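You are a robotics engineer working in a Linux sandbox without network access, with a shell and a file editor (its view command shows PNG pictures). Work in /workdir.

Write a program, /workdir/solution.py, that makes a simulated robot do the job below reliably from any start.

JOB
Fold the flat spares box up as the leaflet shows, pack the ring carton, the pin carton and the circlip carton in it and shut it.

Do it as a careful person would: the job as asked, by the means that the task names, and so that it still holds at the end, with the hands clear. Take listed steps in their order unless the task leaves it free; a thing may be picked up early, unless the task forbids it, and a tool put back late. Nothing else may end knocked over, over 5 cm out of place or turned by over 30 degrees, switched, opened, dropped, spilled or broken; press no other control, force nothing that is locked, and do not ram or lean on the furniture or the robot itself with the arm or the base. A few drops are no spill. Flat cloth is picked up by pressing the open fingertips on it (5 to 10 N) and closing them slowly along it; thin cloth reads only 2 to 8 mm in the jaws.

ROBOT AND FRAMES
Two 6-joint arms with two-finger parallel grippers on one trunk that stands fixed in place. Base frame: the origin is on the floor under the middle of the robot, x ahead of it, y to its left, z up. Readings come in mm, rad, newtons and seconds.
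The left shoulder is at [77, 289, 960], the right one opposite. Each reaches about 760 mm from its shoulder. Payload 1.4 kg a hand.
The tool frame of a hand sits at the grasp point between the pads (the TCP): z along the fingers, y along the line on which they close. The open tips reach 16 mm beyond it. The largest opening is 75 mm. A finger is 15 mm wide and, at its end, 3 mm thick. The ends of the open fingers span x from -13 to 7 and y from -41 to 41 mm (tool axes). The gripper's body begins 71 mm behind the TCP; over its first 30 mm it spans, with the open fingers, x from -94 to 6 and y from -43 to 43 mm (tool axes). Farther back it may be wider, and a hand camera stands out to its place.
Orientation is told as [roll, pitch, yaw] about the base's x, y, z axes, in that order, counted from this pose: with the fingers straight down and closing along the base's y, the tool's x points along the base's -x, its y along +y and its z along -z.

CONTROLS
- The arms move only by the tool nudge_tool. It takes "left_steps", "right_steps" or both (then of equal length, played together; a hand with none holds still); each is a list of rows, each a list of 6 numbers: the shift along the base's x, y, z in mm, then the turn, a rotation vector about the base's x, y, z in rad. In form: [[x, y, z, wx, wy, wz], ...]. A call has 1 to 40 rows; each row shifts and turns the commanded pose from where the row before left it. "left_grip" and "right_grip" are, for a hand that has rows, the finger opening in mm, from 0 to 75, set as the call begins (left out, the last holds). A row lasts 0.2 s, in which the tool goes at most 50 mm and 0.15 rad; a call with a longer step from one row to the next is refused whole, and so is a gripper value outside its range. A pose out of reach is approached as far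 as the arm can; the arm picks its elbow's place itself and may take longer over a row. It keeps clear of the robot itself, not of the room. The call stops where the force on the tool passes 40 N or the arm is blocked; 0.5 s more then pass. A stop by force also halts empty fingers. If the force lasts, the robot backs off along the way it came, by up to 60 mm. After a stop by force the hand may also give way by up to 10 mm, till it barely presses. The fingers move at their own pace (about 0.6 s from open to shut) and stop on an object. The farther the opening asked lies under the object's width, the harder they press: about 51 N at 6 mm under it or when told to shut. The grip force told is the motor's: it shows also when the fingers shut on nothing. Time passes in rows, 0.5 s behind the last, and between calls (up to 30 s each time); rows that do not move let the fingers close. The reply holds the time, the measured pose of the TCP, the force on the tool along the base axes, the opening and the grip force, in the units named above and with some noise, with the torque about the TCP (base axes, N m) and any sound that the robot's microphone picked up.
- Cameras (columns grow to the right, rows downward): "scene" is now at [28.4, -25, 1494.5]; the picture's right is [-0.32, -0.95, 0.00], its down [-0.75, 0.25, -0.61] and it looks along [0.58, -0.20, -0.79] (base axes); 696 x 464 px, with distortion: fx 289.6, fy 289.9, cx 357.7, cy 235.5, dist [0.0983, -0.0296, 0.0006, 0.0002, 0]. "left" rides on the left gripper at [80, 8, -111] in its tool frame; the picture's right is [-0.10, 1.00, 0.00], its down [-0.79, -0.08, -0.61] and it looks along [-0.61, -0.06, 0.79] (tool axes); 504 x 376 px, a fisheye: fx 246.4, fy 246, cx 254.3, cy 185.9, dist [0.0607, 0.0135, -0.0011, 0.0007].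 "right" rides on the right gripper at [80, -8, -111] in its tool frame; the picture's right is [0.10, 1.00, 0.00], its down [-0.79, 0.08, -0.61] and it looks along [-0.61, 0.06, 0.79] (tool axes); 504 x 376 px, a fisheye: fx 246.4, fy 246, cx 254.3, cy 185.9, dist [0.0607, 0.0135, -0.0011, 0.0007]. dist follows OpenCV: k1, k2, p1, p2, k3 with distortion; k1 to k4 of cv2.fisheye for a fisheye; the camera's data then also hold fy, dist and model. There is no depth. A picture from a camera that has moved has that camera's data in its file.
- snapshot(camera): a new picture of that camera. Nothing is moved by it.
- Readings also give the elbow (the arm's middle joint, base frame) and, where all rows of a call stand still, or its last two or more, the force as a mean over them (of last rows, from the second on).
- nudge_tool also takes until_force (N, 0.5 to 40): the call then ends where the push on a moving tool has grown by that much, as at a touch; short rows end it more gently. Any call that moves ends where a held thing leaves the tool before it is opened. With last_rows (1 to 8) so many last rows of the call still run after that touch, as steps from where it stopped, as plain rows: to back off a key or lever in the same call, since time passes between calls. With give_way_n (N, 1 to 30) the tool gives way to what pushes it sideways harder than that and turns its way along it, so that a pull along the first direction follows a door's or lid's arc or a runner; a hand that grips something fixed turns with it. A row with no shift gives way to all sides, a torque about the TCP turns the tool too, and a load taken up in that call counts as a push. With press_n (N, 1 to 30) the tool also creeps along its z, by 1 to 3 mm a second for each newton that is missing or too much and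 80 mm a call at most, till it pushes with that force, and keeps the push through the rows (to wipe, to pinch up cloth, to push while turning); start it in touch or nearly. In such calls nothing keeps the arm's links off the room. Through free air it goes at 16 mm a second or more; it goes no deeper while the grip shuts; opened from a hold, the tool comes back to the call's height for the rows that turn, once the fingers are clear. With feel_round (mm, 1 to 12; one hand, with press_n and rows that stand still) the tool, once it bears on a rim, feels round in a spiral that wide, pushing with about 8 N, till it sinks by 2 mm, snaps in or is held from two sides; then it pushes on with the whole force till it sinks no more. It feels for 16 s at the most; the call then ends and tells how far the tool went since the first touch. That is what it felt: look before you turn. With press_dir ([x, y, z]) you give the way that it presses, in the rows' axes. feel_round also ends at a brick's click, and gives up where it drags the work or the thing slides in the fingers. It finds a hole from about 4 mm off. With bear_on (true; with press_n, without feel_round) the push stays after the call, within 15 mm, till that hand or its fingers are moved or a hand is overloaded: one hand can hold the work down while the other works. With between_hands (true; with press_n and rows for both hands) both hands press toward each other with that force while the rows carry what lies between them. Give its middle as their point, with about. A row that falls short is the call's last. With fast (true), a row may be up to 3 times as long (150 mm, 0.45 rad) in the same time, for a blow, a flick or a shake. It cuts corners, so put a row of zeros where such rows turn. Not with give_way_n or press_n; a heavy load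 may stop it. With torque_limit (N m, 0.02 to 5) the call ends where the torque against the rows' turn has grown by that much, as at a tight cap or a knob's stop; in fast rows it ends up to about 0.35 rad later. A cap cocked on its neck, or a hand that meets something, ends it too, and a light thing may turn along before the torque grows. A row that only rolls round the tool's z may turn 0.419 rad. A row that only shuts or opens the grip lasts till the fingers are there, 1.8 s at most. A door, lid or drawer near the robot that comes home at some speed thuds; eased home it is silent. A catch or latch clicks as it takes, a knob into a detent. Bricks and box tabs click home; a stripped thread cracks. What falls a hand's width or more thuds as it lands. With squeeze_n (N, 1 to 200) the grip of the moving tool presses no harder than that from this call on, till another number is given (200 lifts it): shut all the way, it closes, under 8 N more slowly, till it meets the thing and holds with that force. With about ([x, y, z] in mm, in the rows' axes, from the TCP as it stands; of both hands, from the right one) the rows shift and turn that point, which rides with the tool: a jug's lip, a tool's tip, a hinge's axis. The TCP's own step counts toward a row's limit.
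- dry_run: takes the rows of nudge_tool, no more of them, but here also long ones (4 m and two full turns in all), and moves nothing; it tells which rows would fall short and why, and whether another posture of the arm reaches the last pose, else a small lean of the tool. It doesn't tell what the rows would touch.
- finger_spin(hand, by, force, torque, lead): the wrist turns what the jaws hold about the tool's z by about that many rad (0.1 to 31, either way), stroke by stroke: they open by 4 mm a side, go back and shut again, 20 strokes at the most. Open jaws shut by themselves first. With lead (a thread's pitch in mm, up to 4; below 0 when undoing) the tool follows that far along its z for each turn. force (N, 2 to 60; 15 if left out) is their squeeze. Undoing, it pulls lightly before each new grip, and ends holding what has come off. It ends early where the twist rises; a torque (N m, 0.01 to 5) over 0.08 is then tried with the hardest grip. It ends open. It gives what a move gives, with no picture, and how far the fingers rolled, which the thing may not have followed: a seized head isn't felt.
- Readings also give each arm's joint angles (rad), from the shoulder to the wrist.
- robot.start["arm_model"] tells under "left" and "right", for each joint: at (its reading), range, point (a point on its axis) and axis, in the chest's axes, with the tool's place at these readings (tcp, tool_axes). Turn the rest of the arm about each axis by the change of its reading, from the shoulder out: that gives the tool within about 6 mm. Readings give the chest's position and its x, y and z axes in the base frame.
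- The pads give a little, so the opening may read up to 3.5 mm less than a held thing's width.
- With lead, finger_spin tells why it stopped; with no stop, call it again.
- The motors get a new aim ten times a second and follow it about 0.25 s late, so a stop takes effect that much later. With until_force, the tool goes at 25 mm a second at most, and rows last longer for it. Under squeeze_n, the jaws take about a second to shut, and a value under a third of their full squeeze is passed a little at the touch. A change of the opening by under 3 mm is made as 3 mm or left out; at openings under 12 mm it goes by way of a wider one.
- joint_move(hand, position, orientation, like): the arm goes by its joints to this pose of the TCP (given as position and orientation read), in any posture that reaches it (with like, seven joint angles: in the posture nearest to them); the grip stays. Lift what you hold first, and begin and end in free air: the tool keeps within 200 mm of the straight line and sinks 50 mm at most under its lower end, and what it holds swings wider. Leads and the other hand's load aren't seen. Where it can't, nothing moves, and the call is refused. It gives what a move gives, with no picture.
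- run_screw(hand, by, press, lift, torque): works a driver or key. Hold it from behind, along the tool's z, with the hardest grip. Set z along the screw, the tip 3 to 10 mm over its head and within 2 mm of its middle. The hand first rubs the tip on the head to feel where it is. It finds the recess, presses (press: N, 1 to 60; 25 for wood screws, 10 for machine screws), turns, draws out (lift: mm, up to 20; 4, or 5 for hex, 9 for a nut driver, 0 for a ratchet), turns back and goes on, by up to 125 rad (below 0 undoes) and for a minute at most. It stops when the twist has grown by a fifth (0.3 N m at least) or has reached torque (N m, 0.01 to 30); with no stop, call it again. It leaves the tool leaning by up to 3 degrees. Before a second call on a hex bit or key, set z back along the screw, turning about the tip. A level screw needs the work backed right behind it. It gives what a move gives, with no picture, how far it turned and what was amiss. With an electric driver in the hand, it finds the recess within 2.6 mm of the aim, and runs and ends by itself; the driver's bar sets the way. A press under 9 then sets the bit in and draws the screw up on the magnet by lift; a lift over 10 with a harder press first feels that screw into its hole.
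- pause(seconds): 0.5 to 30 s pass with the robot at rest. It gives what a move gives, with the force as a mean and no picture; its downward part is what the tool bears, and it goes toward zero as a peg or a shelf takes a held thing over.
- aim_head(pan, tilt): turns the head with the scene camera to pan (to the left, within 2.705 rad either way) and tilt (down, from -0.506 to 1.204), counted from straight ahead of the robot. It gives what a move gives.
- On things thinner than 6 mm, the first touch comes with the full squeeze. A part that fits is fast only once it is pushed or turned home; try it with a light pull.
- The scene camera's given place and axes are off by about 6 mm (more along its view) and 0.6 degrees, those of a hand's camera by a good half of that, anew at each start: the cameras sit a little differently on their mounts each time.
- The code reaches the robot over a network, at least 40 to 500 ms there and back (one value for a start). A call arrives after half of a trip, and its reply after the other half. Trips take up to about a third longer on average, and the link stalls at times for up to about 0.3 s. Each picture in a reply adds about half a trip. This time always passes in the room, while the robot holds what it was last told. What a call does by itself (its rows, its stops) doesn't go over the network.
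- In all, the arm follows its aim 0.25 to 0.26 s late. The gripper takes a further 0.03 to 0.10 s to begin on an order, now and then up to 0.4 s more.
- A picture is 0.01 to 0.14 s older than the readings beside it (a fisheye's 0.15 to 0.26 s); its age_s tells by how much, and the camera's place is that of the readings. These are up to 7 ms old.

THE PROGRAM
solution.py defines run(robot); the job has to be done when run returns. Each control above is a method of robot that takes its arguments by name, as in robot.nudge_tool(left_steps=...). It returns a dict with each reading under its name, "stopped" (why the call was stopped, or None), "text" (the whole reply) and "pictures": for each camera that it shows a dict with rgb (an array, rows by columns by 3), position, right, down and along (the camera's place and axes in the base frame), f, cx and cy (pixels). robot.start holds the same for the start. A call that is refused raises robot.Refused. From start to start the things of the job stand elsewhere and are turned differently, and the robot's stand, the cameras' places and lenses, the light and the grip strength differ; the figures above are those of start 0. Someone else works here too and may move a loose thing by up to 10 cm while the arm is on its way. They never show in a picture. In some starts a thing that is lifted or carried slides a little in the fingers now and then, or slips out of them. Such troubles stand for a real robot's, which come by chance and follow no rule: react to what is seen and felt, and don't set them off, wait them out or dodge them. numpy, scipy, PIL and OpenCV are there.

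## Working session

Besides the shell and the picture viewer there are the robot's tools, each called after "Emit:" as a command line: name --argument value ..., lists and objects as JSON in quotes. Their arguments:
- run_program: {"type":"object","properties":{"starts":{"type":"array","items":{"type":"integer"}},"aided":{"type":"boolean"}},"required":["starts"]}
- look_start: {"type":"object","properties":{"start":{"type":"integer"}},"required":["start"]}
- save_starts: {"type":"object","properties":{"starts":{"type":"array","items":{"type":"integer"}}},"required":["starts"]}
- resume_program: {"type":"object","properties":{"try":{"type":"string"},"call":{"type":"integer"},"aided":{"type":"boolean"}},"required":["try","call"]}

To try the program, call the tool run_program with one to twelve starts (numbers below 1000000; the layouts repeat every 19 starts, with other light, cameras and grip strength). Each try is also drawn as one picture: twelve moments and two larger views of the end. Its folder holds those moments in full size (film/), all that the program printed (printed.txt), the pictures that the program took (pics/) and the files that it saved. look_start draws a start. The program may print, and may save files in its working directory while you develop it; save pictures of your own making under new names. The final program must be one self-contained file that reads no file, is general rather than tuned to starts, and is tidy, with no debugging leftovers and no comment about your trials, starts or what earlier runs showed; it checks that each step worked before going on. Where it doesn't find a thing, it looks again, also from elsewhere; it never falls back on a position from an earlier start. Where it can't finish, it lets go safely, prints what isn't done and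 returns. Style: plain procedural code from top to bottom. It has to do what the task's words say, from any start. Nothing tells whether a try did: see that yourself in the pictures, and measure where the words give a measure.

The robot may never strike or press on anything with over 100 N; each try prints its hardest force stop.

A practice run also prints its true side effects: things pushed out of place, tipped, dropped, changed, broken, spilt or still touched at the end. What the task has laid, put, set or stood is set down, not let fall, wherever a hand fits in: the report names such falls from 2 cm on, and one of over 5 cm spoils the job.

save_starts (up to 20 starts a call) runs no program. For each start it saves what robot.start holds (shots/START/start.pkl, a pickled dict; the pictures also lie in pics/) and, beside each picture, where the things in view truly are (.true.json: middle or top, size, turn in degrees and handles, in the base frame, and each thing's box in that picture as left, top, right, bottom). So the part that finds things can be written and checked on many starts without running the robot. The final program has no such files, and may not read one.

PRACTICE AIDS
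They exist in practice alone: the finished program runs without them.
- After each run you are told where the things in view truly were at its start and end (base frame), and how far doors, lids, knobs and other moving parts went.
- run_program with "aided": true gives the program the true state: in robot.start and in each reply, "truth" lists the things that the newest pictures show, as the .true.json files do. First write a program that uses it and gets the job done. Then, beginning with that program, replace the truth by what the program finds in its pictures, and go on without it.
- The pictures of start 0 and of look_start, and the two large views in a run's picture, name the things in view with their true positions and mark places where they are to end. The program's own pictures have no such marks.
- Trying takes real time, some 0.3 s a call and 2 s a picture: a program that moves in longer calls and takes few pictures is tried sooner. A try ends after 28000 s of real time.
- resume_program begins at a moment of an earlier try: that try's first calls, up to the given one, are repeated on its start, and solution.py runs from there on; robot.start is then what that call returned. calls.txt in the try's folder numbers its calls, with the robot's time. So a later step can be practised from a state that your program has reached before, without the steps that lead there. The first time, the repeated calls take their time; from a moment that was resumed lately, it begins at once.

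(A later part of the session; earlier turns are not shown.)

```bash
cd /workdir && cat src/c_vision.py src/d_things.py
```

```text
# ---------------------------------------------------------------- seeing the box

SHELF = grid_points(np.linspace(20, 165, 4), np.linspace(-420, 420, 9), [860, 900])


def take_picture(job, name):
    return job.robot.snapshot(camera=name)["pictures"][name]


def colour_maps(picture):
    """Warmth (log of red over blue) and log brightness."""
    rgb = cv2.GaussianBlur(picture["rgb"].astype(np.float32), (0, 0), 0.7) + 6
    return np.log(rgb[..., 0] / rgb[..., 2]), np.log(rgb.mean(2))


def sample(image, pixels, beyond=np.nan):
    pixels = np.asarray(pixels, np.float32)
    flat = pixels.reshape(-1, pixels.shape[-2], 2) if pixels.ndim > 2 else pixels[None]
    if flat.size == 0:
        return np.zeros(pixels.shape[:-1], np.float32)
    values = cv2.remap(image, flat, None, cv2.INTER_LINEAR, borderMode=cv2.BORDER_CONSTANT, borderValue=beyond)
    return values.reshape(pixels.shape[:-1] + image.shape[2:])


def robot_mask(job, name, picture, camera):
    """1 where the robot may hide the scene, or the lens gives no picture."""
    mask = np.zeros(picture["rgb"].shape[:2], np.uint8)
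    shapes = [SHELF] if name == "scene" else []
    for hand in HANDS:
        parts = arm_shapes(job, hand)
        shapes += parts[:3] if hand == name else parts
    for points in shapes:
        points = points[unit(local(camera, points))[:, 2] > (0.3 if name == "scene" else 0.05)]
        if len(points) > 2:
            cv2.fillConvexPoly(mask, cv2.convexHull(project(picture, camera, points).round().astype(np.int32)), 1)
    if name != "scene":
        rows, columns = np.indices(mask.shape)
        mask[np.hypot(columns - picture["cx"], rows - picture["cy"]) > 1.13 * picture["f"]] = 1
    size = 5 if name == "scene" else 9
    return cv2.dilate(mask, np.ones((size, size), np.uint8)).astype(np.float32)


def new_view(job, name, picture):
    camera, slope = camera_state(job, name, picture)
    warmth, light = colour_maps(picture)
    return SimpleNamespace(name=name, picture=picture, camera=camera, slope=slope, state=job.x.copy(), warmth=warmth,
                           light=light, mask=robot_mask(job, name, picture, camera), card=0.45, fit=None)


def shifted_camera(camera, change):
    return camera[0] + change[:3], turn(change[3:]) @ camera[1]


def view_camera(job, view):
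    """The camera's pose for a view, by all that is known now."""
    return shifted_camera(view.camera, view.slope @ (job.x - view.state))


def visible_edges(view, camera, poses):
    """Where the panels' edges lie in the picture, and whether card or background lies beyond them."""
    panel, crease = EDGES.panel, EDGES.crease
    rots = np.array([p[1] for p in poses])[panel]
    points = np.array([p[0] for p in poses])[panel] + np.einsum("nij,nj->ni", rots, EDGES.at)
    outward = np.einsum("nij,nj->ni", rots, EDGES.normal)
    along = np.cross(rots[..., 2], outward)
    ray = unit(points - camera[0])
    facing = -(ray * rots[..., 2]).sum(1)
    across = unit(np.cross(along, ray))
    across *= np.sign((across * outward).sum(1))[:, None]
    points = points + HALF_CARD * np.where(crease[:, None], across, rots[..., 2] * np.sign(facing)[:, None])
    pixels = project(view.picture, camera, points)
    gradient = np.stack([project(view.picture, camera, points + e) - pixels for e in np.eye(3)], -1)
    normal = unit(np.einsum("nij,nj->ni", gradient, along)[:, ::-1] * [1, -1])
    scale = np.einsum("ni,nij,nj->n", normal, gradient, across)
    normal *= np.sign(scale)[:, None]
    scale = np.maximum(np.abs(scale), 0.05)
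    rows = np.arange(len(panel))
    depths = ray_depths(poses, camera[0], points - across * 1.0, 1.0)
    depths[panel, rows] = np.inf
    distance = np.linalg.norm(points - camera[0], axis=1)
    seen = depths.min(0) > 1 - 5 / distance
    depths = ray_depths(poses, camera[0], points + across * (1.5 + 2.5 / scale)[:, None])
    depths[panel, rows] = np.inf
    backed = np.isfinite(depths.min(0))
    seen &= ~(backed & (crease | (depths.min(0) < 1 + 7 / distance)))
    seen &= (sample(view.mask, pixels, 1.0) < 0.5) & (local(camera, points)[:, 2] > 20)
    seen &= np.abs(facing) * scale * 35 > 3
    return SimpleNamespace(panel=panel[seen], points=points[seen], pixels=pixels[seen], normal=normal[seen],
                           scale=scale[seen], backed=backed[seen],
                           gradient=np.einsum("ni,nij->nj", normal, gradient)[seen])


def card_warmth(view, edges):
    inside = sample(view.warmth, edges.pixels - 5 * edges.normal)
    inside = inside[np.isfinite(inside)]
    return float(np.clip(np.percentile(inside, 75), 0.22, 0.75)) if len(inside) > 10 else 0.45


def edge_strength(view, edges, reach):
    """How much each place along the edges' normals looks like the edge of card."""
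    offsets = np.arange(-reach - 2.5, reach + 2.6, 0.5)
    pixels = edges.pixels[:, None] + edges.normal[:, None] * offsets[:, None]
    warmth, light = sample(view.warmth, pixels), sample(view.light, pixels)
    free = sample(view.mask, pixels, 1.0) < 0.5
    cooler = warmth[:, 3:-7] - warmth[:, 7:-3]
    darker = light[:, 3:-7] - light[:, 7:-3]
    on_card = warmth[:, :-10] > view.card - 0.2
    off_card = warmth[:, 10:] < view.card - 0.17
    silhouette = (np.maximum(cooler, 0) + 0.6 * np.abs(darker)) * np.where(off_card, 1.0, 0.3)
    inner = np.maximum(darker, -0.7 * darker) * np.where(off_card, 0.3, 1.0)
    strength = np.where(edges.backed[:, None], inner, silhouette) * (on_card & free[:, :-10] & free[:, 10:])
    return offsets[5:-5], np.nan_to_num(strength)


def strongest(offsets, strength, spread, least):
    """For each profile the offset of the best peak near its middle, and whether there is one."""
    padded = np.pad(strength, ((0, 0), (2, 2)))
    peaks = (strength >= padded[:, 1:-3]) & (strength >= padded[:, 3:-1]) & (strength > least)
    score = peaks * np.minimum(strength, 0.35) * np.exp(-0.5 * (offsets / spread[:, None]) ** 2)
    best = score.argmax(1)
    rows = np.arange(len(best))
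    near = np.stack([padded[rows, best + k] for k in range(5)], 1)
    near = np.maximum(near - 0.5 * near[:, 2:3], 1e-9)
    return offsets[best] + 0.5 * (near @ np.arange(-2, 3)) / near.sum(1), score[rows, best] > 0.1 * least


def edge_slopes(edges, camera, poses):
    """Pixels by which each edge moves outward for a unit change of box pose, creases and camera pose."""
    g = edges.gradient
    origin, rot = poses[0]
    yaw = unit(rot[:, 0] * [1, 1, 0])
    axes = np.array([yaw, np.cross(EZ, yaw), EZ])
    pivots = np.array([place(pose, p.point) for pose, p in zip(poses[1:], PANELS[1:])])
    creases = np.array([pose[1] @ p.axis for pose, p in zip(poses[1:], PANELS[1:])])
    folds = np.einsum("nkj,nj->nk", np.cross(creases, edges.points[:, None] - pivots), g) * MOVED_BY[edges.panel]
    return np.hstack([g, np.cross(edges.points - origin, g) @ axes.T, folds,
                      -g, -np.cross(edges.points - camera[0], g)])


def fit_box(job, view):
    """Fits the box's edges to one picture, and corrects the filter if enough of them are found."""
    slope = np.vstack([np.eye(len(job.x))[:20], view.slope])
    jitter = [0.3] * 3 + [0.0005 if view.name == "scene" else 0.0012] * 3
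    prior = slope @ job.cov @ slope.T + np.diag(np.r_[[1e-12] * 20, np.square(jitter)])
    weight = np.linalg.inv(prior)
    change, posterior, shown, sought, count = np.zeros(26), prior, 0, 0, 0
    for shrink in (1.0, 0.7, 0.5, 0.3, 0.18, 0.1, 0.05, 0.0, 0.0):
        state = job.x[:20] + change[:20]
        camera = shifted_camera(view_camera(job, view), change[20:])
        poses = panel_poses(box_pose(state), state[FOLDS])
        edges = visible_edges(view, camera, poses)
        if len(edges.panel) < 8:
            break
        view.card = card_warmth(view, edges)
        slopes = edge_slopes(edges, camera, poses)
        noise = np.hypot(0.45, 0.5 * edges.scale)
        leeway = np.sqrt(np.maximum(np.einsum("ni,ij,nj->n", slopes, shrink ** 2 * prior + posterior * (shrink < 1),
                                             slopes), 0))
        spread = np.minimum(np.hypot(leeway, 1.5 * noise), 22)
        found, ok = strongest(*edge_strength(view, edges, np.ceil(2.2 * spread.max())), spread, 0.05)
        step = np.zeros(26)
        for width in (1.5, 1.0, 0.6, 0.4):
            miss = found - slopes @ step
            tolerance = np.hypot(width * np.minimum(leeway, 22), 1.3 * noise)
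            trust = ok * np.where(edges.backed, 0.5, 1.0) / (1 + (miss / tolerance) ** 2) ** 2
            trust = trust / (2.0 * np.hypot(noise, 0.25 * shrink * leeway)) ** 2
            posterior = np.linalg.inv(weight + slopes.T @ (slopes * trust[:, None]))
            step = posterior @ (slopes.T @ (trust * found) - weight @ change)
        change = change + step
        good = ok & (np.abs(found - slopes @ step) < 2.5 * noise)
        count, shown, sought = good.sum(), good[~edges.backed].sum(), (~edges.backed).sum()
    view.fit = SimpleNamespace(count=count, shown=shown, sought=sought)
    if count >= 25 and shown > 0.5 * sought:
        absorb(job, slope, prior, change, posterior)


def fit_share(views):
    """The share of the box's outline that fitted views show, which is low too if they show little of it."""
    return sum(view.fit.shown for view in views) / max(sum(view.fit.sought for view in views), 25)


def edge_support(job, view):
    """By how much the edges that a view shows where they are expected outweigh those it does not."""
    edges = visible_edges(view, view_camera(job, view), present_panels(job))
    shown = edge_strength(view, edges, 1.5)[1].max(1, initial=0)
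    return np.where(edges.backed, 0.6, 1) * np.clip(2 * edges.scale, 0.4, 1) @ (np.minimum(shown / 0.12, 1) - 0.55)


def fit_views(job, views):
    """Fits the box to several views. Returns the support that its edges then have."""
    for view in views:
        fit_box(job, view)
    return sum(edge_support(job, view) for view in views)


def read_crease(job, views, name):
    """Tries a crease from all its angles, and keeps the one that the views bear out best."""
    k, curl, found = INDEX[name] - 1, name == "rim", []

    def angle_of(state):
        return fold(state, name) + curl * fold(state, "inner")

    def suppose(state, angle, spread):
        return expect_curl(state, angle, spread) if curl else expect(state, name, angle, spread)

    before = crease_spreads(job)[k]
    for angle in (angle_of(job), *np.arange(-12, 181 if curl else 121, 12) * DEG):
        trial = twin(job)
        suppose(trial, angle, 7 * DEG)
        support = fit_views(trial, views)
        surprise = 3 * np.log1p(((angle_of(trial) - angle_of(job)) / before) ** 2 / 2)
        found.append((support - surprise, angle_of(trial), crease_spreads(trial)[k]))
    _, angle, spread = max(found)
    suppose(job, angle, 5 * DEG if spread < 5 * DEG else before)


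def read_creases(job, views):
    """Fits the box to several views, searching for each crease that is in doubt."""
    for k in np.flatnonzero(crease_spreads(job) > 9 * DEG):
        if PANELS[k + 1].name != "inner":
            read_crease(job, views, PANELS[k + 1].name)
    fit_views(job, views)


def finger_outline(opening):
    """Points on the fingers' outline as their own camera sees it, with the edges' directions and outsides."""
    rows = []
    for side in (1, -1):
        for z in np.arange(13.0, -10, -2):
            back, front = (np.interp(-z, -FINGER[:, 0], FINGER[:, k]) for k in (1, 2))
            thick = 3 + 0.05 * (16 - z) + 0.003 * (16 - z) ** 2
            rows.append([back, side * opening / 2, z, 0.8, 0, 1, 0, -side, 0])
            rows.append([front, side * (opening / 2 + thick), z, -0.08, -side * 0.15, 1, 0, side, 0])
        for y in (1.0, 1.4, 1.8):
            rows.append([6, side * (opening / 2 + y), 16, 0, 1, 0, 0, 0, 1])
    rows = np.array(rows)
    return rows[:, :3], rows[:, 3:6], rows[:, 6:]


def fit_fingers(job, hand, picture):
    """Finds how the hand's camera sits on its mount from where it sees the open fingers."""
    points, along, away = finger_outline(job.arms[hand].opening)
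    light = np.exp(colour_maps(picture)[1])
    slope = np.eye(len(job.x))[ARM[hand]][-6:]
    prior = slope @ job.cov @ slope.T
    weight = np.linalg.inv(prior)
    change = np.zeros(6)
    for spread in (7.0, 5.0, 3.0, 2.0, 1.5, 1.5):
        camera = shifted_camera(camera_mount(job, hand), change)
        pixels = project(picture, camera, points)
        gradient = np.stack([project(picture, camera, points + e) - pixels for e in np.eye(3)], -1)
        normal = unit(np.einsum("nij,nj->ni", gradient, along)[:, ::-1] * [1, -1])
        normal *= np.sign(np.einsum("ni,nij,nj->n", normal, gradient, away))[:, None]
        g = np.einsum("ni,nij->nj", normal, gradient)
        offsets = np.arange(-2.5 * spread - 1, 2.5 * spread + 1.1, 0.5)
        profile = sample(light, pixels[:, None] + normal[:, None] * offsets[:, None])
        rise = (profile[:, 4:] - profile[:, :-4]) / 150 * (profile[:, :-4] < 120)
        found, ok = strongest(offsets[2:-2], np.nan_to_num(rise), np.full(len(points), spread), 0.1)
        slopes = np.hstack([-g, -np.cross(points - camera[0], g)])
        step = np.zeros(6)
        for tolerance in (spread, spread / 2):
            trust = ok / (1 + ((found - slopes @ step) / tolerance) ** 2) ** 2 / 0.8 ** 2
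            posterior = np.linalg.inv(weight + slopes.T @ (slopes * trust[:, None]))
            step = posterior @ (slopes.T @ (trust * found) - weight @ change)
        change = change + step
    share = (ok & (np.abs(found) < 1.2)).mean()
    if share > 0.7:
        absorb(job, slope, prior, change, posterior)
    return share > 0.7


# ---------------------------------------------------------------- finding things on the table

CARTON_SIZE = {"ring": np.array([56.0, 56.0, 18.0]), "pin": np.array([54.0, 22.0, 20.0]),
               "circlip": np.array([40.0, 30.0, 18.0])}
CARTON_COLOUR = {"ring": (2, 0, 0.35), "pin": (0, 1, 0.45), "circlip": (1, 0, 0.22)}  # channel, over channel, by
LEAFLET_HALF, LEAFLET_HEIGHT, LEAFLET_LEAN = 210.0, 265.0, 28 * DEG
CARTON_POINTS = grid_points([-0.5, 0, 0.5], [-0.5, 0, 0.5], [-0.5, 0.5])


def table_map(job, view, middle, reach, step, height):
    """A picture laid on the level plane at height, as logarithms of its colours over the table's grey.

    Rows run along x.
    """
    offsets = step * np.arange(-int(reach / step), int(reach / step) + 1)
    x, y = np.meshgrid(middle[0] + offsets, middle[1] + offsets, indexing="ij")
    points = np.stack([x, y, np.full(x.shape, height)], -1)
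    camera = view_camera(job, view)
    pixels = project(view.picture, camera, points)
    seen = (sample(view.mask, pixels, 1.0) < 0.5) & (unit(local(camera, points))[..., 2] > 0.3)
    colours = np.log(sample(cv2.GaussianBlur(view.picture["rgb"].astype(np.float32), (0, 0), 0.7), pixels, 0.0) + 6)
    grey = colours[seen & (np.hypot(x - middle[0], y - middle[1]) < 330) & (np.ptp(colours, axis=-1) < 0.4)]
    if len(grey):
        warmth = grey[:, 0] - grey[:, 2]
        colours = colours - np.median(grey[warmth < np.percentile(warmth, 20) + 0.18], 0)
    return SimpleNamespace(points=points, step=step, seen=seen, colours=colours, eye=camera[0], height=height)


def soft(values, width):
    return np.clip(values / width, -1, 1)


def card_likeness(chart):
    warmth, light = chart.colours[..., 0] - chart.colours[..., 2], chart.colours.mean(-1)
    return np.minimum(soft(warmth - 0.25, 0.1), soft(light + 0.75, 0.1))


def shadow_of(chart, points):
    """Where the chart shows points that lie above or below its plane."""
    return (chart.eye + (points - chart.eye) * (chart.eye[2] - chart.height) / (chart.eye[2] - points[..., 2:]))[..., :2]


def match_shape(chart, likeness, shapes, near, reach, yaws, ring):
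    """Searches a chart for a thing within reach of the point near. Returns how well it matches, and x, y and yaw.

    shapes are its convex parts as points round its middle; a ring that wide round them should look unlike it.
    """
    half = int((max(np.abs(shadow_of(chart, near + part @ spin(2, yaw).T) - near[:2]).max()
                    for part in shapes for yaw in yaws) + ring) / chart.step) + 2
    image = cv2.copyMakeBorder((likeness * chart.seen).astype(np.float32), *[half] * 4, cv2.BORDER_CONSTANT, value=0)
    allowed = (np.linalg.norm(chart.points[..., :2] - near[:2], axis=-1) <= reach).astype(np.uint8)
    disc = cv2.getStructuringElement(cv2.MORPH_ELLIPSE, (2 * round(ring / chart.step) + 1,) * 2)
    best = (-1.0, 0.0, 0.0, 0.0)
    for yaw in yaws:
        shape = np.zeros((2 * half + 1,) * 2, np.uint8)
        for part in shapes:
            corners = (shadow_of(chart, near + part @ spin(2, yaw).T) - near[:2]) / chart.step + half
            cv2.fillConvexPoly(shape, cv2.convexHull((corners[:, ::-1] * 16).round().astype(np.int32)), 1, shift=4)
        around = cv2.dilate(shape, disc) - shape
        pattern = (shape / shape.sum() - around / around.sum()).astype(np.float32) / 2
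        _, score, _, (j, i) = cv2.minMaxLoc(cv2.matchTemplate(image, pattern, cv2.TM_CCORR), allowed)
        best = max(best, (score, *chart.points[i, j, :2], yaw))
    return best


def find_box(job, view, near, reach, yaws):
    """Searches a view for the box as it is thought to be folded."""
    chart = table_map(job, view, near, reach + 330, 5.0, job.x[2])
    poses = panel_poses((np.zeros(3), np.eye(3)), job.x[FOLDS])
    shapes = [place(pose, np.pad(panel.corners, ((0, 0), (0, 1)))) for panel, pose in zip(PANELS, poses)]
    return match_shape(chart, card_likeness(chart), shapes, np.array([*near[:2], job.x[2]]), reach, yaws, 25)


def find_leaflet(job, view):
    """Notes the pose of the leaflet's foot, whose x points away from the box, if the view shows it."""
    chart = table_map(job, view, job.x, 720, 6.0, table_height(job))
    white = soft(chart.colours.min(-1) - 0.22, 0.08)
    patches = chart.points[cv2.blur(white * chart.seen, (17, 17)) > 0.5]
    if len(patches) == 0:
        return False
    foot = patches[np.linalg.norm(patches - job.x[:3], axis=1).argmin()]
    yaw = heading_of(foot)
    for height, reach, span, step in ((200, 260, 48, 4), (200, 100, 15, 3), (40, 40, 6, 1)):
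        sheet = np.array([[z * np.tan(LEAFLET_LEAN), y, z] for y in (-LEAFLET_HALF, LEAFLET_HALF) for z in (0, height)])
        yaws = yaw + np.arange(-span, span + 1, step) * DEG
        score, x, y, yaw = match_shape(chart, white, [sheet], foot, reach, yaws, 10 + height / 7)
        foot = np.array([x, y, table_height(job)])
    if score > 0.3:
        job.leaflet = foot, spin(2, yaw)
    return score > 0.3


def find_table(job, view):
    """Notes where the table's top is seen, or is covered by the blank."""
    chart = table_map(job, view, job.x, 620, 5.0, table_height(job))
    plain = chart.seen & (np.ptp(chart.colours, axis=-1) < 0.13) & (np.abs(chart.colours.mean(-1)) < 0.45)
    beyond = np.min([outside(panel, local(box_pose(job.x), chart.points)) for panel in PANELS], 0)
    depth = cv2.distanceTransform((beyond < 1).astype(np.uint8), cv2.DIST_L2, 3) * chart.step
    top = cv2.morphologyEx((plain | (depth > 30)).astype(np.uint8), cv2.MORPH_CLOSE, np.ones((21, 21), np.uint8))
    job.table = chart.points[0, 0, :2], chart.step, top.astype(np.float32)


def note_footing(job):
    """Notes the area between the things that stand on the table, all of which bears a carton for sure."""
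    feet = [in_box(job, grid_points([-WALL_U, WALL_U], [-WALL_V, WALL_V], [0])), *(pose[0] for pose in job.cartons.values())]
    if job.leaflet[0][0] < 2000:
        feet.append(place(job.leaflet, np.outer([-LEAFLET_HALF, LEAFLET_HALF], EY)))
    job.footing = cv2.convexHull(np.vstack(feet)[:, :2].astype(np.float32))


def on_table(job, points):
    origin, step, top = job.table
    return sample(top, (points[..., 1::-1] - origin[::-1]) / step, 0.0) > 0.5


def carton_likeness(chart, name):
    channel, other, margin = CARTON_COLOUR[name]
    colours = chart.colours
    return np.minimum(soft(colours[..., channel] - colours[..., other] - margin, 0.1),
                      soft(colours[..., channel] - colours[..., 3 - channel - other] - 0.08, 0.08))


def find_carton(job, view, name, near, reach):
    """Searches a view for a carton within reach of a point. Notes its pose, and tells whether it was seen."""
    size = CARTON_SIZE[name]
    top = table_height(job) + size[2]
    chart = table_map(job, view, near, reach + 60, 2.0, top - 4)
    coloured = cv2.blur(((carton_likeness(chart, name) > 0) & chart.seen).astype(np.float32), (21, 21)) * 42 ** 2
    coloured *= np.linalg.norm(chart.points[..., :2] - near[:2], axis=-1) < reach
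    coloured *= (local(job.leaflet, chart.points)[..., 0] < 150) & (leaflet_gaps(job, chart.points) > 0)
    if coloured.max() < 160:
        return False
    middle = chart.points.reshape(-1, 3)[coloured.argmax()]
    chart = table_map(job, view, middle, 110, 1.0, top)
    label = soft(chart.colours.min(-1) - 0.2, 0.08)
    likeness = np.maximum(carton_likeness(chart, name), label)
    score, x, y, yaw = match_shape(chart, likeness, [CARTON_POINTS * size - [0, 0, size[2] / 2]], chart.points[110, 110], 32,
                                   np.arange(0, 180, 3) * DEG, 6)
    if score > 0.3:
        job.cartons[name] = np.array([x, y, top - size[2] / 2]), spin(2, yaw)
    return score > 0.3


def block_gaps(pose, half, points):
    return np.linalg.norm(np.maximum(np.abs(local(pose, points)) - half, 0), axis=-1)


def leaflet_gaps(job, points):
    """Distances from the leaning leaflet, and from the wall that may stand behind it."""
    x, y, z = np.moveaxis(local(job.leaflet, points), -1, 0)
    beyond = np.maximum([z * np.sin(LEAFLET_LEAN) - x * np.cos(LEAFLET_LEAN), np.abs(y) - LEAFLET_HALF, z - LEAFLET_HEIGHT], 0)
    return np.minimum(np.linalg.norm(beyond, axis=0), 225 - x)


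def thing_gaps(job, points):
    """Distances from the leaflet and the cartons that are not packed."""
    gaps = leaflet_gaps(job, points) - 4
    for name, pose in job.cartons.items():
        if name not in job.packed:
            gaps = np.minimum(gaps, block_gaps(pose, CARTON_SIZE[name] / 2, points))
    return gaps
```

```bash
cd /workdir && cat src/l_lid.py src/m_pack.py
```

```text
# ---------------------------------------------------------------- back wall, wings and flap

WING_STANDS = [(435, 45, 32), (440, 110, 45)]
ANY_GRIP = [(slant, up) for slant in (-30, -15, 0, 15, 30) for up in (1, -1)]


def grip_frames(spot, grips):
    """Tool poses in a panel's frame whose fingertips reach over its far edge to spot.

    Each grip is a slant (degrees) and the sign of the tool's y along the panel's normal.
    """
    ways = [(-spin(2, slant * DEG) @ EY, up * EZ) for slant, up in grips]
    rots = np.array([np.column_stack([np.cross(up, way), up, way]) for way, up in ways])
    return np.array([*spot, 0]) - rots @ TIP, rots


def grip_path(stages, name, frames):
    """Tool poses (candidate, stage) that ride with a panel."""
    poses = [stage[INDEX[name]] for stage in stages]
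    return np.stack([place(pose, frames[0]) for pose in poses], 1), np.stack([pose[1] @ frames[1] for pose in poses], 1)


def bending_wrench(job, poses, name, spot):
    """Force and moment at a spot of a panel that hold the creases between it and the floor at their angles."""
    point = place(poses[INDEX[name]], [*spot, 0])
    rows, moments = [], []
    for k in PANELS[INDEX[name]].line:
        panel, rest = PANELS[k], job.x[FOLDS][k - 1]
        axis = poses[k][1] @ panel.axis
        rows.append(np.r_[np.cross(axis, point - place(poses[k], panel.point)), 150 * axis])
        strain = (crease_angle(poses, k) - rest) / max(13 * DEG, 0.9 * rest)
        moments.append(crease_moment(panel.name) * np.clip(strain, -1, 1))
    return np.linalg.lstsq(np.array(rows), moments, rcond=0.02)[0] * [1, 1, 1, 150, 150, 150]


def key_stages(job, keys, count):
    return stroke_stages(job, SimpleNamespace(keys=keys, pushes=np.zeros(len(keys))), count)[0]


def plan_grip(job, move):
    """Each of the move's ways lists crease angles: it is held at the last but one and let go at the last."""
    options = []
    for keys in move.ways:
        stages = key_stages(job, keys[:-1], 7) + [folded(job, keys[-1])]
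        stages = stages[:1] + stages + stages[-1:]
        for spot in move.spots:
            frames = grip_frames(spot, move.grips)
            positions, rots = grip_path(stages, move.panel, frames)
            positions[:, [0, -1]] -= move.approach * rots[..., 2][:, [0, -1]]
            wrenches = np.array([bending_wrench(job, poses, move.panel, spot) for poses in stages])
            wrenches[-2:] = 0
            for hand in HANDS:
                rated = path_costs(job, hand, positions, rots, 3, stages, wrenches, move.touched, FINGER_SIDE != 0)
                options += [SimpleNamespace(hand=hand, cost=rated.costs[i] + 1 + rots[k, :, 2, 2].max(),
                                            balls=rated.balls[i], aimed=rated.aimed[i], rot=rots[k, 0], at=spot,
                                            frame=(frames[0][k:k + 1], frames[1][k:k + 1]), keys=list(keys),
                                            points=positions[k] + rots[k] @ TIP, forces=wrenches[:, :3])
                            for i, k in enumerate(rated.keep)]
    return pair_up(job, options, move.support, stages)


def riding_path(move, plan, stages):
    positions, rots = grip_path(stages, move.panel, plan.frame)
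    return positions[0], rots[0]


def turn_gripped(job, move, plan):
    """Shuts the jaws on a panel, turns it, holds it till its creases have set, turns it back and lets go."""
    hand = plan.hand
    stages = key_stages(job, plan.keys[:-1], 30)
    path = riding_path(move, plan, stages)
    wrenches = np.array([bending_wrench(job, poses, move.panel, plan.at) for poses in stages])
    job.arms[hand].gripping = True
    follow(job, {hand: (path[0][:1], path[1][:1])}, {hand: 0}, rest=8, squeeze_n=45)
    if not 0.7 < job.arms[hand].opening < 7:
        raise Failed(f"the {hand} hand missed the card")
    if follow(job, {hand: path}, pushes={hand: wrenches}) or job.arms[hand].opening < 0.7:
        raise Failed(f"the {hand} hand lost the card")
    for name, (angle, spread) in move.resting.items():
        expect(job, name, angle * DEG, spread * DEG)
    wait(job, 3)
    path = riding_path(move, plan, key_stages(job, plan.keys[-2:], 12))
    follow(job, {hand: path}, pushes={hand: np.linspace(0.8, 0, 12)[:, None] * wrenches[-1]})
    open_jaws(job, hand, 26)
    position, rot = tool_pose(job, hand)
    slide(job, hand, (position - (move.approach + 5) * rot[:, 2], rot), 12)
    glance(job, hand)


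def grip_and_turn(job, move, plan):
    hand = plan.hand
    take_hold(job, plan)
    position, rot = (a[0] for a in riding_path(move, plan, [present_panels(job)]))
    travel(job, hand, (position - move.approach * rot[:, 2], rot), 45)
    glance(job, hand)
    plan.keys[0] = {name: fold(job, name) for name in plan.keys[0]}
    pose = tuple(a[0] for a in riding_path(move, plan, [present_panels(job)]))
    slide(job, hand, pose, 10)
    settle(job, hand, pose)
    turn_gripped(job, move, plan)


def scoop_path(job, move, plan):
    """Tool positions by which the lower finger gets under the raised lid and lifts it into the jaws."""
    stages = key_stages(job, [{name: fold(job, name) for name in plan.keys[0]}, plan.keys[0]], 12)
    edge = np.array([place(poses[INDEX["flap"]], [plan.at[0], 292, 0]) for poses in stages])
    end, rot = (a[0] for a in riding_path(move, plan, stages[-1:]))
    normal, steps = stages[-1][INDEX["lid"]][1][:, 2], np.arange(12)
    return (end + edge - edge[-1] + np.outer(np.interp(steps, [0, 2, 8, 11], [8, 22, 22, 0]), normal)
            - np.outer(np.interp(steps, [0, 3, 9], [34, 34, 0]), rot[:, 2])), rot, normal


def scoop_and_turn(job, move, plan):
    hand = plan.hand
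    take_hold(job, plan)
    path, rot, normal = scoop_path(job, move, plan)
    travel(job, hand, (path[0] - 40 * rot[:, 2], rot), 48)
    glance(job, hand)
    path, rot, normal = scoop_path(job, move, plan)
    slide(job, hand, (path[0], rot), 12)
    through(job, hand, path[1:10], rot, np.zeros(3), np.outer(np.minimum(np.arange(9) / 3, 1), 0.9 * normal))
    turn_gripped(job, move, plan)


def angles_of(names, *rows):
    return [{name: angle * DEG for name, angle in zip(names, row)} for row in rows]


def lid_edge_move(job):
    return lift_move("lid", "flap", [(u, 292) for u in (0, -40, 40)], 40, {"back": 7 * DEG, "flap": 4 * DEG}, 45)


def back_move(job):
    ways = [angles_of(("back", "lid"), (max(10, fold(job, "back") / DEG), 42), (50, 32), (88, lid), (51, lid))
            for lid in (12, 4)]
    return SimpleNamespace(planner=plan_grip, player=scoop_and_turn, liked=FLAT_STANDS, fair=4.0, support="floor",
                           panel="lid", ways=ways, spots=[(u, 234) for u in (-40, 0, 40)], grips=ANY_GRIP,
                           touched=["lid", "flap"], approach=20, resting={"back": (44, 12), "lid": (17, 12)})


def raise_back(job):
    for attempt in range(8):
        if fold(job, "back") > 33 * DEG:
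            return
        low = place(present_panels(job)[INDEX["flap"]], [0, 292, 0])[2] < job.x[2] + 32
        try_move(job, lid_edge_move(job) if low else back_move(job), max(attempt - 1, 0))
    raise Failed("the back wall does not come up")


def wing_move(job, s):
    name = "wing" + TAG[s]
    back, now = fold(job, "back") / DEG, fold(job, name) / DEG
    ways = [angles_of(("back", name), (back, now), (back + more, now + 40), (back + more, 157), (back + more, 91))
            for more in (0, -15, 15)]
    resting = {name: (89, 3), "back": (back, 12), "lid": (fold(job, "lid") / DEG, 6), "flap": (-8, 7)}
    return SimpleNamespace(planner=plan_grip, player=grip_and_turn, liked=WING_STANDS, fair=3.5, support="front",
                           panel=name, ways=ways, spots=[(s * 122, 220)], grips=[(-s * a, -s) for a in (0, 10, 20, 30)],
                           touched=[name, "lid", "~flap"], approach=45, resting=resting)


def flap_move(job):
    names = ("back", "lid", "flap")
    ways = [angles_of(names, [fold(job, name) / DEG for name in names], (back, 14, 102), (back, 14, 60))
            for back in (25, 15)]
    return SimpleNamespace(planner=plan_grip, player=grip_and_turn, liked=WING_STANDS + FLAT_STANDS, fair=4.0,
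                           support="front", panel="flap", ways=ways, spots=[(u, 272) for u in (-20, 0, 20)],
                           grips=ANY_GRIP, touched=["flap"], approach=45,
                           resting={"flap": (57, 4), "back": (20, 14), "lid": (13, 7)})


def fold_wings(job):
    for s in TAG:
        for attempt in range(5):
            if fold(job, "wing" + TAG[s]) > (81 if attempt < 3 else 76) * DEG:
                break
            try_move(job, wing_move(job, s), attempt)
        else:
            raise Failed("a wing of the lid does not stay folded in")
    for attempt in range(5):
        if fold(job, "flap") > 43 * DEG:
            return
        try_move(job, flap_move(job), attempt)
    raise Failed("the lid's flap does not stay folded in")


# ---------------------------------------------------------------- packing

CARTON_SQUEEZE, CARRY_HEIGHT = 7.0, 70.0
CLEAR_MIDDLE, CLEAR_HALF = np.array([0.0, 4.0]), np.array([83.0, 53.0])  # the floor that wings and flap leave free


def carton_grips(twist, lean, tilt):
    """Tool rotations in a carton's frame. The fingers lean along its held faces and tilt across them."""
    return spin(2, twist) @ spin(1, -lean) @ spin(0, tilt) @ DOWN


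def grip_positions(rots, middles, base, opening):
    """Tool positions at which the fingers' ends lie round cartons at middles that stand at the height base."""
    claws = turned(rots, claw_points(0))
    lowest = claws[..., 2].min(-1)
    low = (claws[..., 2] < lowest[..., None] + 9)[..., None]
    positions = middles - (claws * low).sum(-2) / low.sum(-2)
    positions[..., 2] = base + 3.5 - lowest + np.abs(rots[..., 2, 1]) * opening / 2
    return positions


def floor_slots(job, name):
    """Places (u, v, turn) on the box's floor for a carton, and their costs, which are least at the box's ends."""
    size = CARTON_SIZE[name]
    slots = grid_points(np.arange(-72, 73, 8), [-20, -8, 4, 16, 28], np.arange(4) * np.pi / 2)
    half = np.abs(spin(2, slots[:, 2]) @ size)[:, :2] / 2
    spare = CLEAR_HALF - np.abs(slots[:, :2] - CLEAR_MIDDLE) - half
    costs = 0.03 * spare[:, 0] + 0.1 * (half[:, 0] - half.min()) + 0.01 * np.abs(slots[:, 1] - CLEAR_MIDDLE[1])
    for other, (middle, axes) in job.packed.items():
        gaps = np.abs(slots[:, :2] - middle[:2]) - half - (np.abs(axes) @ CARTON_SIZE[other])[:2] / 2
        costs += crowding(gaps.max(1), 5, 16)
    keep = (spare.min(1) > 4) & (costs < 5)
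    return slots[keep], costs[keep] - costs[keep].min(initial=5)


def table_slots(job, name):
    """Free places (u, v, turn) on the table from which a carton is easy to take, and their costs."""
    spots = grid_points(np.arange(275, 520, 15), np.arange(-330, 330, 15), [job.x[2]])
    spots = spots[[cv2.pointPolygonTest(job.footing, (x, y), True) > -8 for x, y, _ in spots]]
    others = SimpleNamespace(**{**vars(job), "packed": [name, *job.packed]})
    card = [panel_distance(panel, pose, spots + up * EZ) for panel, pose in zip(PANELS, present_panels(job)) for up in (0, 40)]
    costs = (crowding(np.min(card + [thing_gaps(others, spots)], 0), 55, 95)
             + ((spots[:, 0] - 380) / 150) ** 2 + np.linalg.norm(spots - job.cartons[name][0], axis=1) / 400)
    best = np.argsort(costs)[:12]
    turns = np.arange(0, 360, 20) * DEG
    slots = [[u, v, angle] for u, v, _ in local(box_pose(job.x), spots[best]) for angle in turns]
    return np.reshape(slots, (-1, 3)), np.repeat(costs[best], len(turns))


def over_carton(positions, rots):
    """Where the hand waits before it takes a carton: a little above it, and from there back along the fingers."""
    return positions + 24 * EZ + rots[..., 2] * (CARRY_HEIGHT - 24) / rots[..., 2:, 2]


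def rate_reaches(job, hand, starts, positions, rots, opening):
    """Costs of going down from starts to these poses."""
    paths = np.stack([starts, positions + 24 * EZ, positions], 1)
    rated = path_costs(job, hand, paths, np.repeat(rots[:, None], 3, 1), opening, [present_panels(job)] * 3, np.zeros(3))
    balls = local(box_pose(job.x), rated.balls[:, -1])
    for name, pose in job.packed.items():
        gaps = block_gaps(pose, CARTON_SIZE[name] / 2, balls) - RADII
        rated.costs += crowding(gaps.min(1, initial=99), 2, 8)
    costs = np.full(len(positions), np.inf)
    costs[rated.keep] = rated.costs
    return costs


def plan_pack(job, move):
    size, (middle, axes) = CARTON_SIZE[move.name], job.cartons[move.name]
    slots, slot_costs = move.slots(job, move.name)
    leans = np.arange(-49, 50, 7) * DEG
    twists, tilts, _ = grid_points([0, -12, 12], [0, -8, 8, -15, 15], [0]).T * DEG
    slot, drop_lean = np.divmod(np.arange(len(slots) * len(leans)), len(leans))
    best = NO_PLAN
    for hand in HANDS if len(slots) else ():
        for quarter in range(4):
            width = size[1 - quarter % 2]
            opening = min(width + 24, WIDE)
            grips = carton_grips(twists[:, None] + quarter * np.pi / 2, leans, tilts[:, None])
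            picks = axes @ grips.reshape(-1, 3, 3)
            ends = grip_positions(picks, middle, table_height(job), opening)
            pick_costs = (rate_reaches(job, hand, over_carton(ends, picks), ends, picks, opening).reshape(-1, len(leans))
                          + leans ** 2 + ((twists / (12 * DEG)) ** 2 + (tilts * (width + 16) / 7) ** 2)[:, None])
            askew = pick_costs.min(1).argmin()
            if pick_costs.min() >= best.total:
                continue
            turns = spin(2, slots[slot, 2]) @ grips[askew, drop_lean]
            drops = box_pose(job.x)[1] @ turns
            ends = grip_positions(drops, in_box(job, slots[slot] * [1, 1, 0]), job.x[2] + HALF_CARD, width + 9)
            costs = (rate_reaches(job, hand, ends + CARRY_HEIGHT * EZ, ends, drops, width + 9) + slot_costs[slot]
                     + pick_costs[askew, :, None] + ((leans[:, None] - leans[drop_lean]) / (12 * DEG)) ** 2)
            i, k = np.unravel_index(costs.argmin(), costs.shape)
            if costs[i, k] < best.total:
                best = SimpleNamespace(hand=hand, total=costs[i, k], width=width, opening=opening,
                                       rot=axes @ grips[askew, i], slot=slots[slot[k]], drop_rot=turns[k])
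    return best


def pick_carton(job, name, plan):
    """Takes a carton up. Returns False if it lies elsewhere than the plan thought."""
    hand, (middle, axes) = plan.hand, job.cartons[name]
    position = grip_positions(plan.rot, middle, table_height(job), plan.opening)
    travel(job, hand, (over_carton(position, plan.rot), plan.rot), plan.opening)
    wait(job, 0.5)
    if not find_carton(job, take_view(job, hand), name, middle, 130):
        del job.cartons[name]
        return False
    order = 4 if name == "ring" else 2
    twist = wrap(order * heading_of(axes.T @ job.cartons[name][1][:, 0])) / order
    if np.linalg.norm(job.cartons[name][0] - middle) > 22 or abs(twist) > 14 * DEG:
        return False
    middle, axes, rot = job.cartons[name][0], spin(2, twist) @ axes, spin(2, twist) @ plan.rot
    position = grip_positions(rot, middle, table_height(job), plan.opening)
    slide(job, hand, (position + 24 * EZ, rot), 14)
    settle(job, hand, (position + 24 * EZ, rot))
    slide(job, hand, (position, rot), 7)
    del job.cartons[name]
    shut_jaws(job, hand, CARTON_SQUEEZE)
    check_load(job, plan)
    job.arms[hand].load = local(tool_pose(job, hand), place((middle, axes), CARTON_POINTS * CARTON_SIZE[name]))
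    slide(job, hand, (position + 24 * EZ, rot), 10)
    slide(job, hand, (over_carton(position, rot), rot), 14)
    check_load(job, plan)
    return True


def check_load(job, plan):
    if not plan.width - 6 < job.arms[plan.hand].opening < plan.width + 7:
        raise Failed("a carton is not in the jaws")


def drop_pose(job, plan):
    """The point of the tool and its load that will touch the floor first, where it is to be, and the tool's rotation."""
    rot = box_pose(job.x)[1] @ plan.drop_rot
    load = job.arms[plan.hand].load
    lowest = min((load @ rot[2]).min(), rot[2] @ lowest_point(rot))
    tip = load.mean(0) + (lowest - load.mean(0) @ rot[2]) * rot[2]
    return in_box(job, [*plan.slot[:2], HALF_CARD]), rot, tip


def pack_carton(job, move, plan):
    hand = plan.hand
    if job.arms[hand].holds is not None:
        stand_off(job, hand)
    park(job, OTHER[hand])
    if not pick_carton(job, move.name, plan):
        return
    point, rot, tip = drop_pose(job, plan)
    travel(job, hand, at_tip(point + CARRY_HEIGHT * EZ, rot, tip))
    check_load(job, plan)
    glance(job, hand)
    point, rot, tip = drop_pose(job, plan)
    settle(job, hand, at_tip(point + 58 * EZ, rot, tip), tip)
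    slide(job, hand, at_tip(point + 18 * EZ, rot, tip), 12, tip=tip)
    check_load(job, plan)
    touch_down(job, hand, point, rot, tip)
    through(job, hand, [tip_place(job, hand, tip) + 0.5 * EZ] * 2, rot, tip)
    open_jaws(job, hand, job.arms[hand].opening + 10)
    slide(job, hand, at_tip(point + (CARRY_HEIGHT + 10) * EZ, rot, tip), 12, tip=tip)
    loosen(job, 1.5)
    find_carton(job, look(job, hand), move.name, point, 60)


def lies_inside(job, name):
    corners = local(box_pose(job.x), place(job.cartons[name], CARTON_POINTS * CARTON_SIZE[name]))
    return (np.abs(corners[:, :2] - CLEAR_MIDDLE) < CLEAR_HALF + 5).all()


def pack_move(job, name):
    """A carton that lies too near or too far to be packed in one go is first put down at a better place."""
    move = SimpleNamespace(planner=plan_pack, player=pack_carton, liked=FLAT_STANDS + WING_STANDS, fair=3.0,
                           panel="lid", name=name, slots=floor_slots)
    if not 280 < job.cartons[name][0][0] < 520 and plan_pack(job, move).total > move.fair:
        move.slots, move.fair = table_slots, np.inf
    return move


def pack_cartons(job):
    for name in CARTON_SIZE:
        for attempt in range(9):
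            if name not in job.cartons:
                let_go(job)
                if search_cartons(job, [name]):
                    raise Failed(f"the {name} carton was not found")
            if lies_inside(job, name):
                box, (middle, axes) = box_pose(job.x), job.cartons[name]
                job.packed[name] = local(box, middle), box[1].T @ axes
                break
            try_move(job, pack_move(job, name), attempt // 2)
        else:
            raise Failed(f"the {name} carton is not in the box")
```

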